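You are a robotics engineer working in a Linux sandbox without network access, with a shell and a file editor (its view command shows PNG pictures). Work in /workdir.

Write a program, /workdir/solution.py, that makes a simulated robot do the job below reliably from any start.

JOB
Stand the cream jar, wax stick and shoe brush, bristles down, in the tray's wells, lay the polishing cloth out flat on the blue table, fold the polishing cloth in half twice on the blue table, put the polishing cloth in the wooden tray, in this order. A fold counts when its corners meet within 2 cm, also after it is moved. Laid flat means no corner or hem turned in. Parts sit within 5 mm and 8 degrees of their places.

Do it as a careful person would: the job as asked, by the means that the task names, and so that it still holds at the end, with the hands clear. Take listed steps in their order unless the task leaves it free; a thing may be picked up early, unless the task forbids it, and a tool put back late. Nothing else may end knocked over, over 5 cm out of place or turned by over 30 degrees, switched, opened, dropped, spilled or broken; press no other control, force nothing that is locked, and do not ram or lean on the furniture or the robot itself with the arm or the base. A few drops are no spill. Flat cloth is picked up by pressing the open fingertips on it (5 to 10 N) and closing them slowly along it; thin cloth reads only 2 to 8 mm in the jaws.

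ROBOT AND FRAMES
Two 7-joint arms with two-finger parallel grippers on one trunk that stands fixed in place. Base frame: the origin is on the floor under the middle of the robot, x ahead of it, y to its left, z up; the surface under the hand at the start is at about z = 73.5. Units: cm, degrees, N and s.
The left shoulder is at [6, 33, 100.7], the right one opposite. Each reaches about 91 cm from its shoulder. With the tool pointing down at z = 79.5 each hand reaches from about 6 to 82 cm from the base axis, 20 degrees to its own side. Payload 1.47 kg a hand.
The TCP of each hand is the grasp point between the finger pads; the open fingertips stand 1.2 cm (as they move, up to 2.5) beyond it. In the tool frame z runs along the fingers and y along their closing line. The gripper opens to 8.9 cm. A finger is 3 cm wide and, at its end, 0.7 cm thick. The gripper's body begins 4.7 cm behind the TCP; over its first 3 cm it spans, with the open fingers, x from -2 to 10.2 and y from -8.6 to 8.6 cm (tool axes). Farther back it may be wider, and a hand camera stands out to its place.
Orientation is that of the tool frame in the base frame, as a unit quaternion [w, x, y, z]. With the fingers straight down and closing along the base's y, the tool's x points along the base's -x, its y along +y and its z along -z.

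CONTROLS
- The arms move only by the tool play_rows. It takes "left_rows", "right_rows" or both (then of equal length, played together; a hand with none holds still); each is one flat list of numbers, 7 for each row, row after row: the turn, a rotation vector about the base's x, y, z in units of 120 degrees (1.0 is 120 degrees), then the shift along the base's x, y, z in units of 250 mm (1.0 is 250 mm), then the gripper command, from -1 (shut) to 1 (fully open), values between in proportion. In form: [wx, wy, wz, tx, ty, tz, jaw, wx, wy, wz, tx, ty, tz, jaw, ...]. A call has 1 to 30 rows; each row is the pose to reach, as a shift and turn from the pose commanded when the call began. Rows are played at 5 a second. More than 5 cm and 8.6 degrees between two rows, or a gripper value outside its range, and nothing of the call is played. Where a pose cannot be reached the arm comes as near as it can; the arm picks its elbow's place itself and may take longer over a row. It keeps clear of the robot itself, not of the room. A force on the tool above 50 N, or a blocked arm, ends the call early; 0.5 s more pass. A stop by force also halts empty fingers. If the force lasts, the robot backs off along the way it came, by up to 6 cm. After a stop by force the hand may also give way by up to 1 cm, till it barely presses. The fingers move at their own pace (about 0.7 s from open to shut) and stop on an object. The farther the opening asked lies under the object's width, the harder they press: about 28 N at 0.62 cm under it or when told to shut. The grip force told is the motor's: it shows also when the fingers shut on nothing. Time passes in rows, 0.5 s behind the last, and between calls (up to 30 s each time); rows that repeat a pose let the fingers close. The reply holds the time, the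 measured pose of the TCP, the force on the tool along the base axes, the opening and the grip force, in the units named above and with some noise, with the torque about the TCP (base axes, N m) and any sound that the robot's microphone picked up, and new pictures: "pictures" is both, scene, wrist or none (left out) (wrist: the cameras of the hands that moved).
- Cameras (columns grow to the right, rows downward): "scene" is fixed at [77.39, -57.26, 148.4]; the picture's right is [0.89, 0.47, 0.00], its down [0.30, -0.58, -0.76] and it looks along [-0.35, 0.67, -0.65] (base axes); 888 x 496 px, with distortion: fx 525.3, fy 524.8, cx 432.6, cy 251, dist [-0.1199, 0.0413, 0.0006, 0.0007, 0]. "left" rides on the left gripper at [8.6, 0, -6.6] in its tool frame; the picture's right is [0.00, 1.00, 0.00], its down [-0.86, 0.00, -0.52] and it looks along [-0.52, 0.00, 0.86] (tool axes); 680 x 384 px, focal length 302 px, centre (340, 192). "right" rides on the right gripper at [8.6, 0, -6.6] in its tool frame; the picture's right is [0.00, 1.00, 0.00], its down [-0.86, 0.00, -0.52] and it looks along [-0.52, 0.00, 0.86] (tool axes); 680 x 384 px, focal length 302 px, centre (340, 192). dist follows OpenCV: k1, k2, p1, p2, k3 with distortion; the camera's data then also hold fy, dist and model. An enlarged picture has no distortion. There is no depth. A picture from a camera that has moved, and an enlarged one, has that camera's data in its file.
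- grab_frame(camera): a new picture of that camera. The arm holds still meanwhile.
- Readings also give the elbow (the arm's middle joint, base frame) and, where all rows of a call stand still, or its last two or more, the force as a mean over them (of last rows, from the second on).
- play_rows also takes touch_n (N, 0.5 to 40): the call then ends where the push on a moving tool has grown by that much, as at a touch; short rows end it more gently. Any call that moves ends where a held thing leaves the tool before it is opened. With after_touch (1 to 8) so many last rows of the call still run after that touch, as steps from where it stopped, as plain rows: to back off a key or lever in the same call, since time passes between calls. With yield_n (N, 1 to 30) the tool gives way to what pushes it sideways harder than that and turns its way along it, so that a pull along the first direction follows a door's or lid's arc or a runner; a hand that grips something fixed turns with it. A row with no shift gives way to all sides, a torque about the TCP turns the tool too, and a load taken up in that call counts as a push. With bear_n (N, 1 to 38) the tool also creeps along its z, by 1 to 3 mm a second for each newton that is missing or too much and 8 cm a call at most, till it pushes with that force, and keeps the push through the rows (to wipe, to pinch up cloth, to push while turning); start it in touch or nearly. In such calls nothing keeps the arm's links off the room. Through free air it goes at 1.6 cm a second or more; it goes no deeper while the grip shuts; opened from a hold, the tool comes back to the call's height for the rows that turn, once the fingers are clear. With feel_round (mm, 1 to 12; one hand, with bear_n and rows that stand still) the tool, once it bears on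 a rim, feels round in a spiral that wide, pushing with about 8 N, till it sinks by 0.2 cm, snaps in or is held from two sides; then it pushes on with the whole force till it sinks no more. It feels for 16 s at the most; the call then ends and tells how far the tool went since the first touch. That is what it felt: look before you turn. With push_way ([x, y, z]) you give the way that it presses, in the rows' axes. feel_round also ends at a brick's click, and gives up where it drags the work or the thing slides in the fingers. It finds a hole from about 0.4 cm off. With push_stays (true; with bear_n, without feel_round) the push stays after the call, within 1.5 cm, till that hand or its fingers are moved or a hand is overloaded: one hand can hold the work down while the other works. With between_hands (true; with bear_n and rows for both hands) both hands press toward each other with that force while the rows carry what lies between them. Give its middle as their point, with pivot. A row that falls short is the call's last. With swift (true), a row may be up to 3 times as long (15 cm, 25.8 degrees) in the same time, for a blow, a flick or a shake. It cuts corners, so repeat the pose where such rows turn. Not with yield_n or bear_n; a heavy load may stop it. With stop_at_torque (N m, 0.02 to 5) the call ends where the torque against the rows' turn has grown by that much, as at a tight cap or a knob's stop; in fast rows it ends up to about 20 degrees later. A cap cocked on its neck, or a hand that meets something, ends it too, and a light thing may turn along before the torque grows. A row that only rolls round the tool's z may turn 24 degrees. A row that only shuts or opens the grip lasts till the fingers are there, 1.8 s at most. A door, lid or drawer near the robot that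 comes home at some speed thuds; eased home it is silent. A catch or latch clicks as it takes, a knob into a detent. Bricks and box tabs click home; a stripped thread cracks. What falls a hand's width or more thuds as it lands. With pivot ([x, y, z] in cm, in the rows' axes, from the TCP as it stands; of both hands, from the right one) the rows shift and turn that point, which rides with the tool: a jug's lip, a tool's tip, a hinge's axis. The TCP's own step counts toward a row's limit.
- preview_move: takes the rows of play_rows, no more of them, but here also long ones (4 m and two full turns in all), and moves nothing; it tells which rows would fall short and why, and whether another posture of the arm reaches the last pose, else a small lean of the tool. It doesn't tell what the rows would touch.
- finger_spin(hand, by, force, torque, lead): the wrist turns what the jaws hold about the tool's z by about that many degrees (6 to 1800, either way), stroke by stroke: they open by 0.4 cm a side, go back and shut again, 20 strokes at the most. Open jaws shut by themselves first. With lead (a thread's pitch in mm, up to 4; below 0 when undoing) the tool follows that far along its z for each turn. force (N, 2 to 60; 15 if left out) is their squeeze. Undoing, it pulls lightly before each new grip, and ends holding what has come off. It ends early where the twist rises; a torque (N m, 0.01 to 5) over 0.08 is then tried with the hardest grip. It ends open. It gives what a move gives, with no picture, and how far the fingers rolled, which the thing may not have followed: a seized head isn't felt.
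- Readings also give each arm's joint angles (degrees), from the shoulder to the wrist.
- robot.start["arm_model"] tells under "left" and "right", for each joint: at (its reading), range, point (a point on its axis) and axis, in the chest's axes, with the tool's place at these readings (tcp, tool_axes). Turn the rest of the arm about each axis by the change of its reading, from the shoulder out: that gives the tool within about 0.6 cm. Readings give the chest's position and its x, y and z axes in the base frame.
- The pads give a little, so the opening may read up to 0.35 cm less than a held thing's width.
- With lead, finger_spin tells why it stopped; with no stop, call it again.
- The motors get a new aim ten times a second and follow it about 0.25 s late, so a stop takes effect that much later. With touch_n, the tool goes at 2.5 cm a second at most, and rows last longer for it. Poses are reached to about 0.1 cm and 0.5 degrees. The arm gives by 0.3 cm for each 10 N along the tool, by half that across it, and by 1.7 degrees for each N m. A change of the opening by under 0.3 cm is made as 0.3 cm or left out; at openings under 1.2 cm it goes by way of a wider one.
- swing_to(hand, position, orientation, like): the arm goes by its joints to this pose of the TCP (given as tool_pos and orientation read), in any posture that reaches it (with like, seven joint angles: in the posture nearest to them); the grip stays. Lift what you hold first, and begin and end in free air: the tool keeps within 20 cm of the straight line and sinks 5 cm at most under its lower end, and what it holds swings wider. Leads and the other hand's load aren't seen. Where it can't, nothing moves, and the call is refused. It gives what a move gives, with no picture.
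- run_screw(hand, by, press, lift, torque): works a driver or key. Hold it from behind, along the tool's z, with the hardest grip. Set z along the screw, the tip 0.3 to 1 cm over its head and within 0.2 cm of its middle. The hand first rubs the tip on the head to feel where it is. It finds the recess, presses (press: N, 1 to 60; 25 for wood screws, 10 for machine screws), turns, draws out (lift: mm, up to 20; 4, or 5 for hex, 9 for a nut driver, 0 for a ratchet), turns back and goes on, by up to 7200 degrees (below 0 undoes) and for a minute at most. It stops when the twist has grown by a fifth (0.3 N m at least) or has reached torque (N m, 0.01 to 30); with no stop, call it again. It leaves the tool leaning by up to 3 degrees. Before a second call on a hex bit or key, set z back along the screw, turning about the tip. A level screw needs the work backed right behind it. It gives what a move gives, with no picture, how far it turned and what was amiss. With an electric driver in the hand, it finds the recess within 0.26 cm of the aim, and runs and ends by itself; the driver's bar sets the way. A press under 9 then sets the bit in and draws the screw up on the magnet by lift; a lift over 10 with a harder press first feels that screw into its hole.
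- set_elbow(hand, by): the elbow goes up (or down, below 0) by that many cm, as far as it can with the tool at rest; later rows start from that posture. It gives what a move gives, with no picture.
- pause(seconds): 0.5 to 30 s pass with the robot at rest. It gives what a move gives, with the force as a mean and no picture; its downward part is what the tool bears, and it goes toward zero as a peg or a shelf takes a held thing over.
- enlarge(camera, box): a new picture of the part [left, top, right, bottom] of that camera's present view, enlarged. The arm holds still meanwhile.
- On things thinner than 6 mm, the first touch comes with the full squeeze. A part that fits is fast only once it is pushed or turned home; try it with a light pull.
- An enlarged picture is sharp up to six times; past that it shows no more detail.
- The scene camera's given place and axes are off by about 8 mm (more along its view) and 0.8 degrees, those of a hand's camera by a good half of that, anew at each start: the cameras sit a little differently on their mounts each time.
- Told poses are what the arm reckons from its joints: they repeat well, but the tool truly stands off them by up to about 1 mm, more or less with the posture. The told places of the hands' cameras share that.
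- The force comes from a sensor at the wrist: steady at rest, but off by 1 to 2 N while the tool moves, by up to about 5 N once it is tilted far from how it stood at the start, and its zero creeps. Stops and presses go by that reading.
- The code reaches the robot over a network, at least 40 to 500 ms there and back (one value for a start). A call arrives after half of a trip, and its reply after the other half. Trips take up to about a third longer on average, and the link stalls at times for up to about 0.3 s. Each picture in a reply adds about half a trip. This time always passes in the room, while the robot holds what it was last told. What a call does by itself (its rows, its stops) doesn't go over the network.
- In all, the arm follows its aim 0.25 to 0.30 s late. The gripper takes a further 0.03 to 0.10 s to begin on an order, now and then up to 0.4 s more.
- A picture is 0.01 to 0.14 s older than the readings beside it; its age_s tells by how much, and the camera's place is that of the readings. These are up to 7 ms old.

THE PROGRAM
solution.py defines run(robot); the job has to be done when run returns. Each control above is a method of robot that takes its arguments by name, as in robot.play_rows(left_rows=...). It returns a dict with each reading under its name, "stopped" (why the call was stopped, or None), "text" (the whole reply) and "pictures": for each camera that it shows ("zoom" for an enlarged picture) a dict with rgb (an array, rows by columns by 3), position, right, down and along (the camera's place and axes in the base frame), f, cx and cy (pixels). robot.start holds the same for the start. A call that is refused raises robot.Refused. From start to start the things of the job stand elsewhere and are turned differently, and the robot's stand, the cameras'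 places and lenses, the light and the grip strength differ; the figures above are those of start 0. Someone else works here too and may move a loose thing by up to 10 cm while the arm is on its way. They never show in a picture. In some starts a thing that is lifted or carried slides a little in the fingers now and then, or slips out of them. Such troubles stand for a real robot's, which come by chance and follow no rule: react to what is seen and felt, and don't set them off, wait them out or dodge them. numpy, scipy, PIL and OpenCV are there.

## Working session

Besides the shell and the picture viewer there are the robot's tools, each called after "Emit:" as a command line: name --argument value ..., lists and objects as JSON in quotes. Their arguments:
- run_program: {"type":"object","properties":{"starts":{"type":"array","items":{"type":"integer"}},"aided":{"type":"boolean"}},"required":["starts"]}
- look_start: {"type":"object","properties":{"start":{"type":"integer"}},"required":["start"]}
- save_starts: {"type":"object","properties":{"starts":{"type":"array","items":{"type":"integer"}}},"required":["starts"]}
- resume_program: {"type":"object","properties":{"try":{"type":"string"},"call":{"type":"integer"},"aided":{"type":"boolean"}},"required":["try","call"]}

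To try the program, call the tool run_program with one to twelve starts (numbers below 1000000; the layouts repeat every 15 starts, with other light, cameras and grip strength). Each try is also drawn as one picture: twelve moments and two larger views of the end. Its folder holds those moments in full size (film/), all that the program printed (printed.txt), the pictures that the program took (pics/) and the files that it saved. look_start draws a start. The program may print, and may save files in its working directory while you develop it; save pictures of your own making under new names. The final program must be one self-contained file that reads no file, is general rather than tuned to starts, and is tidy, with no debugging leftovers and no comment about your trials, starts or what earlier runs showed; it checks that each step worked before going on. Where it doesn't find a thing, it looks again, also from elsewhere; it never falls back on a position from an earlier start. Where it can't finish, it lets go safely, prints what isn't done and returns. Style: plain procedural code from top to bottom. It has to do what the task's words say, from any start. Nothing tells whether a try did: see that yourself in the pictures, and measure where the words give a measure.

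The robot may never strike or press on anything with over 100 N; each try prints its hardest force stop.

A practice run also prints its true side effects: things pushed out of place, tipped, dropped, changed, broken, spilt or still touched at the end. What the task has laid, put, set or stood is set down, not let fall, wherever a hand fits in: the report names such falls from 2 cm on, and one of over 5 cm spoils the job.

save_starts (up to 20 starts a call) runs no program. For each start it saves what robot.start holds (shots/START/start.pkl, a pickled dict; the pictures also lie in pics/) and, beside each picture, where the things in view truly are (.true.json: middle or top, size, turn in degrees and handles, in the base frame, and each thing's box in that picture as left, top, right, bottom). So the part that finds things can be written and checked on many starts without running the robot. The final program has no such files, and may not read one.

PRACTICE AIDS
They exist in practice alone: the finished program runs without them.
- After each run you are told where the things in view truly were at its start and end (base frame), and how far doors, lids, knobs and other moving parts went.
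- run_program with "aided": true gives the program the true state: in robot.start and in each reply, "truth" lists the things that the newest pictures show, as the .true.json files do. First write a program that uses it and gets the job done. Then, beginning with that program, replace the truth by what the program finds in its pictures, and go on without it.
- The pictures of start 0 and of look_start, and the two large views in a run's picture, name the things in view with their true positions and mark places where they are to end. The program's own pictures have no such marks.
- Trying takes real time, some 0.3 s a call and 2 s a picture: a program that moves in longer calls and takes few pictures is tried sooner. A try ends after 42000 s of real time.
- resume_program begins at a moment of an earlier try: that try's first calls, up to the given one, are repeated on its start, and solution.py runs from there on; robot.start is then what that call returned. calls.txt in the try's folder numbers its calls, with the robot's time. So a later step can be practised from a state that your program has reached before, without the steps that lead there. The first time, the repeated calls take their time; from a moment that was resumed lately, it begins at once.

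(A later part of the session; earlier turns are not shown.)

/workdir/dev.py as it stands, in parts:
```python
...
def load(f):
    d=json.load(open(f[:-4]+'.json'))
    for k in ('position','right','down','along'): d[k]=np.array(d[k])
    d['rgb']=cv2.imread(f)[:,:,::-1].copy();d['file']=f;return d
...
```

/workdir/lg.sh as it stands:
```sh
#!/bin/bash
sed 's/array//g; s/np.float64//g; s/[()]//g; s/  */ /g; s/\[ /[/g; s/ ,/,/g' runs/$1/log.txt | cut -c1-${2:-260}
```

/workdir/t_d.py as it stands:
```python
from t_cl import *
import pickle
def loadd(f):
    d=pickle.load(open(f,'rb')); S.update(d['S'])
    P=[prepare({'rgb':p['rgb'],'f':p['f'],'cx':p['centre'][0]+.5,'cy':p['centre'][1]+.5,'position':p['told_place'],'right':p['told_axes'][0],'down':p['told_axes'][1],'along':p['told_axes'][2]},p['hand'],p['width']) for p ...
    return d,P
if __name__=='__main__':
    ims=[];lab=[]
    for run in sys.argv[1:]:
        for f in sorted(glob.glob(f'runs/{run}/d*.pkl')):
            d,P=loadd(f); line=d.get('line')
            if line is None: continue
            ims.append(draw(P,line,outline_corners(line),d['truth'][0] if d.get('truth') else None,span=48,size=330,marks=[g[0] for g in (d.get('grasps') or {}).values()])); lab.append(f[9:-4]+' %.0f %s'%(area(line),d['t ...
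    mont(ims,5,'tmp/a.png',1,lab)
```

```bash
cd /workdir; sed -i "s/span=48,size=330/span=44,size=230/; s/mont(ims,5,/mont(ims,8,/; s/lab.append(f\[9:-4\]/lab.append(f[14:-11]/" t_d.py; python3 t_d.py 016_start3 016_start0 016_start8 016_start1 016_start5 016_start7; for r in 3 0 8 1 5 7; do echo == $r; ./lg.sh 016_start$r | grep -E "lifted|!!|taut|square|fold" | sed -E 's/\[\[.*//; s/\[-?[0-9. ,-]*\]//g; s/^\[[0-9\/]* //' | tr '\n' ';' | cut -c1-1100; echo; done
```

```text
== 3
#82] !! left hand out of reach, approached as far as the arm can: row 7 row 7: the arm is stretched; short by 0.3 cm and 0.0 degrees;#83] lifted 0.28, 5.8,  0.28, 5.9,  ;#86] taut 26.38 0.33 0.28;#100] lifted 0.4, 2.9,  0.25, 27.9,  ;#103] taut 18.73 0.4 0.25;#117] lifted 0.25, 28.0,  0.25, 27.6,  ;#118] !! left hand out of reach, approached as far as the arm can: row 4 row 4: the arm would meet the other arm; short by 2.2 cm and 0.0 degrees;#120] taut 18.82 0.25 0.25;#128] square  552.54 ;#134] lifted 0.47, 3.7,  0.25, 28.1,  ;#137] taut 15.2 0.47 0.25;#145] square  640.45 ;#151] lifted 0.25, 28.0,  0.25, 27.9,  ;#154] taut 17.25 0.25 0.25;#162] square  705.28 ;#168] lifted 0.53, 19.2,  0.2, 27.6,  ;#171] taut 15.48 0.53 0.2;#179] square  506.9 ;#185] lifted 0.15, 27.7,  0.25, 27.7,  ;#188] taut 22.82 0.15 0.25;#196] square  784.83 ;#197] !! left hand out of reach, approached as far as the arm can: row 13 row 13: the arm would meet the other arm; short by 0.9 cm and 1.0 degrees;#202] lifted 0.2, 27.6,  0.25, 27.8,  ;#205] taut 17.7 0.2 0.25;

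== 0
#76] square  194.93 ;#82] !! right hand out of reach, approached as far as the arm can: row 1 row 1: the arm is stretched; short by 0.8 cm and 0.0 degrees;#82] lifted 0.16, 27.6,  ;#90] square  261.78 ;#95] !! left hand out of reach, approached as far as the arm can: row 7 row 7: the arm would meet the other arm; short by 0.6 cm and 0.0 degrees;#96] lifted 0.43, 8.6,  0.39, 9.9,  ;#99] taut 16.0 0.35 0.39;#113] lifted 0.31, 28.3,  0.23, 28.1,  ;#116] taut 22.68 0.27 0.23;#130] lifted 0.27, 28.1,  0.23, 27.7,  ;#133] taut 17.48 0.27 0.23;#141] square  630.57 ;#147] lifted 0.12, 27.7,  0.23, 27.8,  ;#150] taut 22.56 0.08 0.23;#151] !! stopped in row 15 left hand: the held thing left the tool; the commanded pose is now the measured one;#160] square  581.64 ;#166] lifted 0.23, 28.1,  0.23, 27.4,  ;#169] taut 21.21 0.23 0.23;#183] lifted 0.23, 28.5,  0.23, 27.9,  ;#186] taut 20.89 0.23 0.23;#200] lifted 0.23, 28.0,  0.23, 28.0,  ;#203] taut 22.38 0.23 0.23;#207] !! left hand out of reach, approached as far as the arm can: row 9 row 9: the arm is stretched; short by 0.4 cm and 0.0 degrees;

== 8
#98] lifted 0.35, 27.4,  ;#106] square  285.82 ;#107] !! left hand out of reach, approached as far as the arm can: row 10 row 10: the arm would meet the other arm; short by 1.1 cm and 3.0 degrees;#111] !! left hand out of reach, approached as far as the arm can: row 4 row 4: the arm would meet the other arm; short by 0.4 cm and 0.0 degrees;#112] lifted 0.0, 22.6,  0.35, 11.1,  ;#113] !! left hand out of reach, approached as far as the arm can: row 1 row 1: the arm would meet the other arm; short by 1.2 cm and 0.0 degrees;#114] !! right hand out of reach, approached as far as the arm can: row 7 row 7: the arm would meet the other arm; short by 2.8 cm and 0.0 degrees;#115] !! right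 hand out of reach, approached as far as the arm can: row 5 row 5: the arm is stretched; short by 1.4 cm and 0.0 degrees;#127] lifted 0.29, 27.7,  0.29, 28.2,  ;#130] taut 19.64 0.29 0.29;#144] lifted 0.26, 27.9,  0.19, 23.3,  ;#147] taut 20.74 0.26 0.19;#161] lifted 0.26, 28.1,  0.26, 28.0,  ;#164] taut 19.67 0.26 0.26;#172] square  670.43 ;#178] lifted 0.26, 28.1,  0.26, 27.8,  ;#181] taut 23.54 0.26 0.26;#

== 1
#101] lifted 0.48, 3.8,  ;#115] lifted 0.36, 27.8,  ;#123] square  330.85 ;#129] lifted 0.21, 27.8,  1.07, 26.1,  ;#132] taut 17.44 0.21 1.07;#146] lifted 0.21, 28.0,  0.23, 27.9,  ;#149] taut 18.45 0.21 0.23;#157] square  763.55 ;#163] lifted 0.23, 27.7,  0.23, 27.8,  ;#166] taut 20.63 0.23 0.23;#174] square  703.17 ;#180] lifted 0.23, 28.3,  0.32, 27.9,  ;#183] taut 20.57 0.23 0.32;#191] square  757.96 ;#197] lifted 0.23, 28.4,  0.23, 27.9,  ;#200] taut 23.67 0.23 0.23;#208] square  851.71 ;#214] lifted 0.23, 27.9,  0.23, 28.1,  ;#217] taut 23.67 0.23 0.23;

== 5
#87] square  174.71 ;#93] lifted 0.52, 28.3,  ;#107] lifted 0.24, 28.3,  0.24, 27.8,  ;#110] taut 20.59 0.24 0.24;#118] square  604.47 ;#124] lifted 0.0, 22.4,  0.24, 27.9,  ;#129] !! right hand out of reach, approached as far as the arm can: row 6 row 6: joint 1 at its end 1 is at the shoulder; short by 0.5 cm and 0.0 degrees;#131] !! right hand out of reach, approached as far as the arm can: row 1 row 1: joint 1 at its end 1 is at the shoulder; short by 3.6 cm and 0.0 degrees;#134] !! right hand out of reach, approached as far as the arm can: row 2 row 2: joint 1 at its end 1 is at the shoulder; short by 3.0 cm and 0.0 degrees;#139] lifted 1.08, 28.0,  ;#140] !! right hand out of reach, approached as far as the arm can: row 1 row 1: joint 1 at its end 1 is at the shoulder; short by 2.1 cm and 0.0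 degrees;#141] !! left hand out of reach, approached as far as the arm can: row 3 row 3: the arm would meet the other arm; short by 1.9 cm and 0.0 degrees;#142] !! left hand out of reach, approached as far as the arm can: row 1 row 1: the arm would meet the other arm; short by 2.4 cm and 0.

== 7
#77] square  220.1 ;#83] lifted 0.32, 4.8,  0.21, 27.8,  ;#86] taut 18.35 0.38 0.21;#94] square  379.85 ;#100] lifted 0.24, 27.6,  0.24, 27.8,  ;#103] taut 25.61 0.24 0.28;#117] lifted 0.24, 27.7,  0.28, 3.2,  ;#120] taut 21.24 0.24 0.32;#128] square  842.1 ;#134] lifted 0.24, 27.8,  0.24, 27.6,  ;#137] taut 21.43 0.24 0.24;#145] square  854.64 ;#151] lifted 0.24, 28.1,  0.24, 28.1,  ;#157] !! right hand out of reach, approached as far as the arm can: row 3 row 3: joint 1 at its end 1 is at the shoulder; short by 0.7 cm and 3.0 degrees;#159] fold1 347.05 DIST ;#161] !! right hand out of reach, approached as far as the arm can: row 3 row 3: joint 1 at its end 1 is at the shoulder; short by 1.3 cm and 7.0 degrees;#166] lifted 0.49, 28.0,  ;#168] snap fold2 held ;#173] fold2 246.23 DIST ;
```

View /workdir/tmp/a.png

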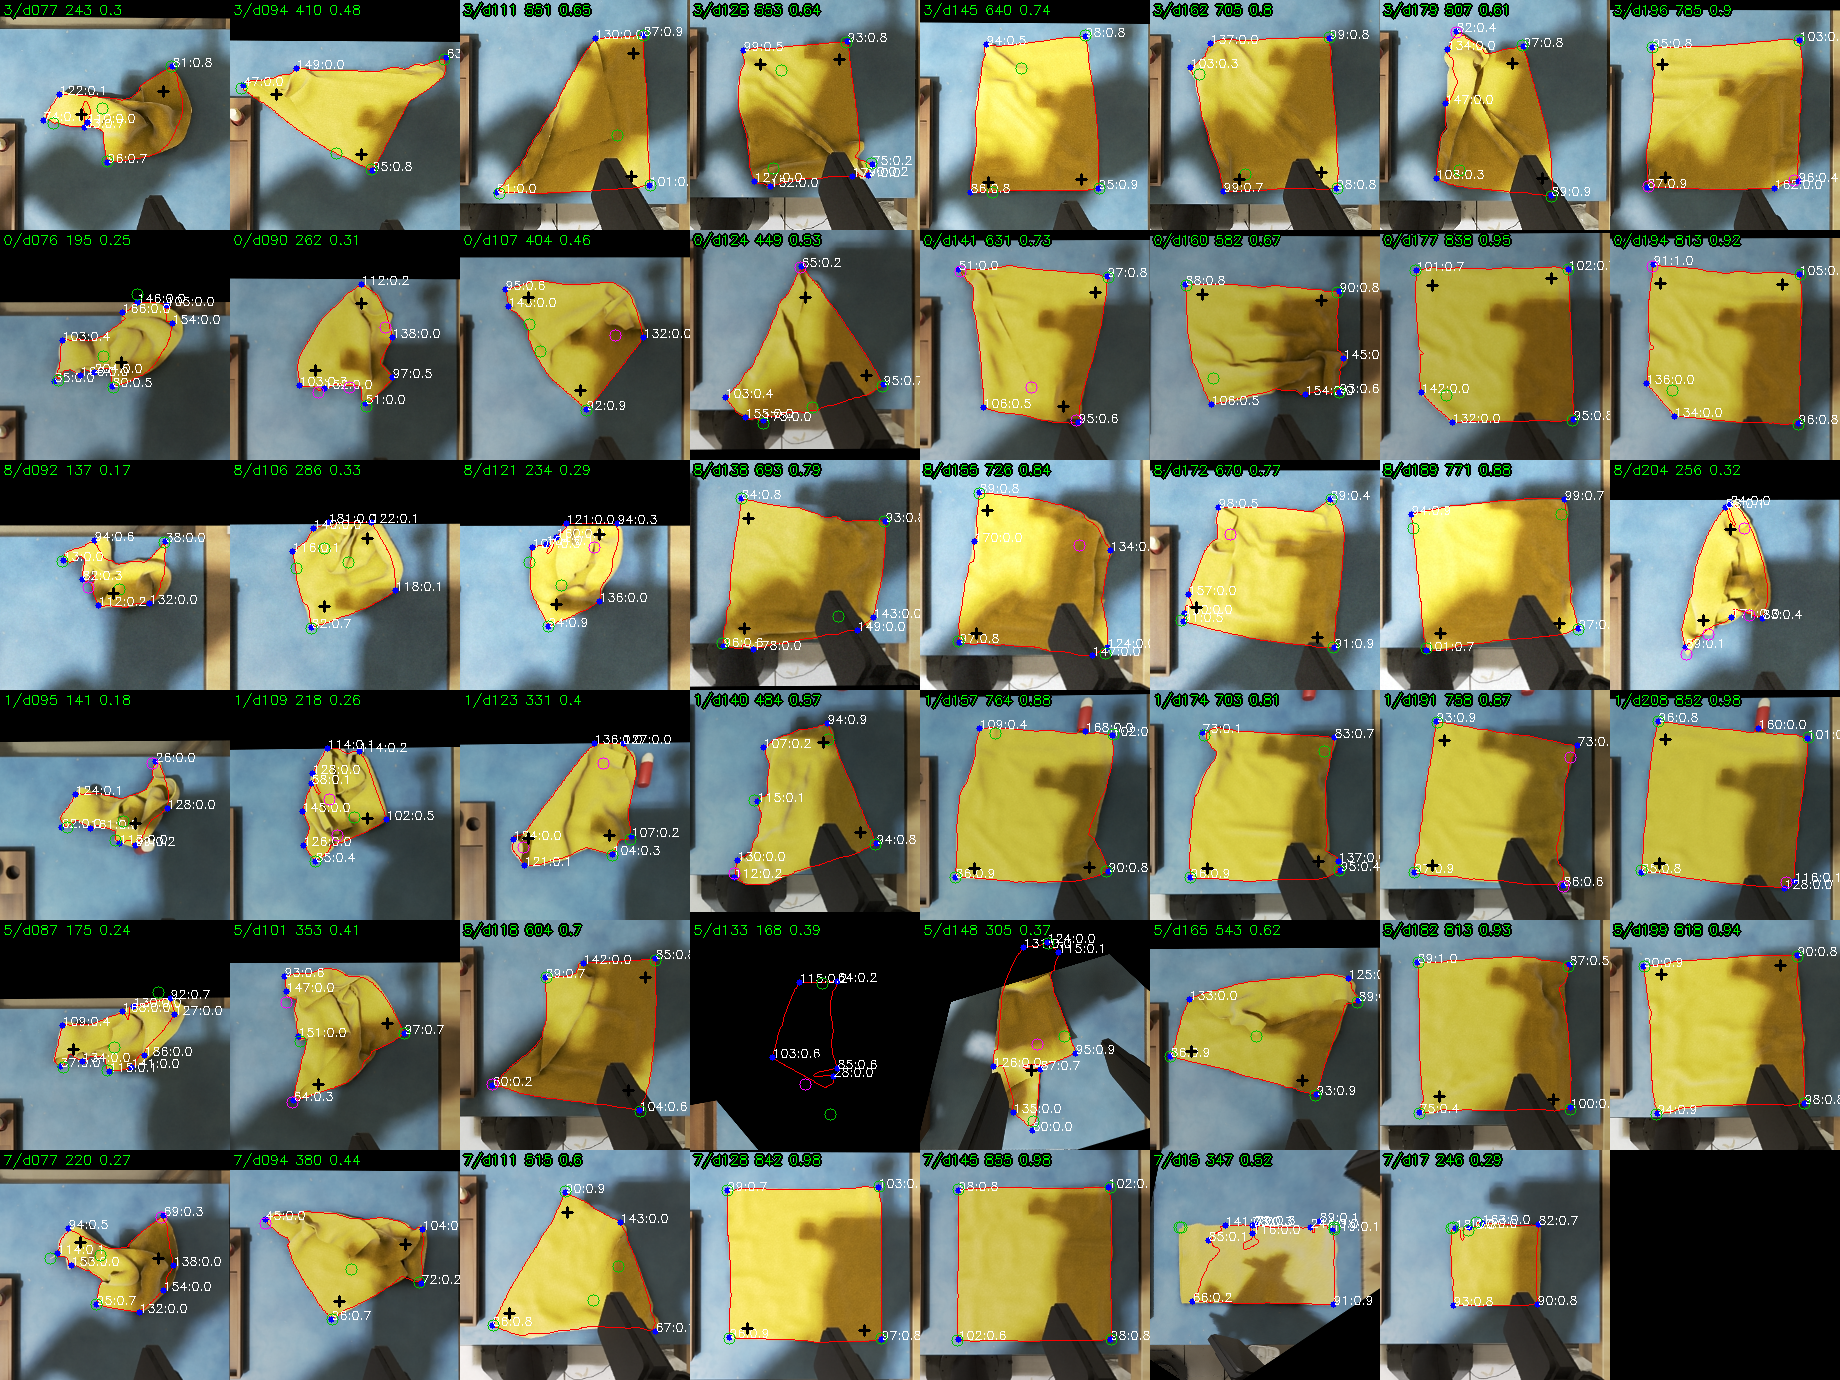

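```bash
cd /workdir && python3 - <<'E'
import pickle,numpy as np
np.set_printoptions(precision=2,suppress=True,linewidth=200)
s=pickle.load(open('shots/0/start.pkl','rb'))
m=s['arm_model']
for h in m:
    print(h, {k:v for k,v in m[h].items() if k!='joints'} if isinstance(m[h],dict) else '')
    for j in m[h]['joints']: print('  ',j)
E
./lg.sh 016_start7 200 | sed -n '/#145/,$p' | grep -v LOOK; ./lg.sh 016_start5 200 | sed -n '/#118/,/#133/p' | grep -v LOOK; ls *.py
```

```text
left {'at': [-19.15, -15.68, -25.63, 127.81, -7.27, 66.47, 139.0], 'range': [[-175.0, 175.0], [-116.0, 118.0], [-175.0, 175.0], [-3.0, 181.0], [-175.0, 175.0], [-95.0, 178.0], [-175.0, 175.0]], 'point': [[6.0, 33.0, 0.0], [6.0, 33.0, 0.0], [-1.48, 30.4, 28.21], [2.08, 34.04, 29.49], [27.45, 57.42, 22.92], [27.45, 57.42, 22.92], [33.2, 62.41, 13.23]], 'axis': [[0.0, 0.0, -1.0], [-0.328, 0.9447, 0.0], [0.2553, 0.0886, -0.9628], [-0.6891, 0.7151, -0.1169], [-0.6923, -0.6021, 0.3977], [-0.6565, 0.7543, -0.0008], [-0.0017, -0.0005, 1.0]], 'slides': [False, False, False, False, False, False, False], 'tcp': [33.23, 62.42, -1.75], 'tool_axes': [[-1.0, -0.0006, -0.0017], [-0.0006, 1.0, 0.0005], [0.0017, 0.0005, -1.0]]}
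[290/566 #145] square [29.23 28.96 28.76 28.56] 854.64 [98, 102, 98, 102]
[301/578 #149] touched [-0.03, -0.02, 0.26], [0.8, -0.3, 0.1] [0.06, 0.03, 0.26], [0.1, 0.1, 1. ]
[310/602 #150] closed 0.24, 27.7, [0.7, 0., 4.2] 0.24, 28.0, [0., 0.1, 5.4]
[311/607 #151] lifted 0.24, 28.1, [0.1, -0.3, -0.5] 0.24, 28.1, [0.3, 0., 0.1] [[64.6, -26.0, 73.6], [64.3, 3.2, 73.9], [38.3, 3.4, 73.6], [38.4, -25.8, 73.7]], 0.9, 76.3
[329/664 #157] !! right hand out of reach, approached as far as the arm can: row 3 row 3: joint 1 at its end 1 is at the shoulder; short by 0.7 cm and 3.0 degrees
[329/665 #159] fold1 347.05 DIST [29.1, 0.8, 29.6, 0.4, 29.6, 29.1]
[334/668 #161] !! right hand out of reach, approached as far as the arm can: row 3 row 3: joint 1 at its end 1 is at the shoulder; short by 1.3 cm and 7.0 degrees
[344/680 #164] touched [0.09, 0.06, 0.27], [-0.1, -0.4, 1.3]
[349/705 #165] closed 0.49, 28.4, [0.8, -1., 7.3]
[350/712 #166] lifted 0.49, 28.0, [0.1, 0.2, 0.2] [[56.7, -23.9, 73.8], [56.4, 2.0, 74.2], [56.3, 2.5, 73.6], [56.4, -24.0, 73.6]], 0.45, 76.7
[359/748 #168] snap fold2 held [[57.3, -7.7, 73.7], [56.3, -3.2, 73.7], [56.0, -2.8, 73.6], [55.8, -6.1, 73.6]], 0.28, 76.0 [35.98, 41.99, 105.45], 8.89, [0.2, 0., -0.8] [49.3, -19.7, 76.68], 0.45, [-
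[366/756 #173] fold2 246.23 DIST [4.6, 0.5, 3.3, 2.2, 5.1, 2.9]
[233/354 #118] square [28.47 29.12 21.35 22.93] 604.47 [104, 85, 89, 60]
[233/354 #118] choose 10.693899806490808, {'left': [39.06, -19., 75.9 ], 21.924740189860994, [0., 0.], 'right': [60.75, -22.26, 75.9 ], 95.23897359186431, [-0., 0.]}
[245/366 #122] touched [0.02, -0.03, 0.25], [0.2, -0.2, 0.3] [0.04, -0.06, 0.19], [0.2, 0.1, 1.2]
[248/374 #123] closed 0.0, 23.2, [0.8, -0.4, 2.8] 0.24, 28.0, [1.1, 0.2, 4.2]
[249/378 #124] lifted 0.0, 22.4, [0.5, -0.2, -0.2] 0.24, 27.9, [-0.3, -0.1, 0.2] [[59.7, -24.4, 73.6], [60.7, -3.2, 73.7], [38.2, 5.9, 74.6], [35.3, -22.3, 73.8]], 0.66, 76.3
[266/433 #129] !! right hand out of reach, approached as far as the arm can: row 6 row 6: joint 1 at its end 1 is at the shoulder; short by 0.5 cm and 0.0 degrees
[266/433 #129] released [-0.2 -0.3 2.6]
[269/437 #131] !! right hand out of reach, approached as far as the arm can: row 1 row 1: joint 1 at its end 1 is at the shoulder; short by 3.6 cm and 0.0 degrees
build.py
dev.py
exp.py
mont.py
sol_lib.py
solution.py
t_b8.py
t_br.py
t_cal.py
t_ch.py
t_cl.py
t_col.py
t_d.py
t_it.py
t_it2.py
t_jar.py
t_ov.py
t_plan.py
t_s.py
t_x.py
v.py
v2.py
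x1.py
x_head.py
xlib.pyTraceback (most recent call last):
  File "<stdin>", line 7, in <module>
KeyError: 'joints'
```

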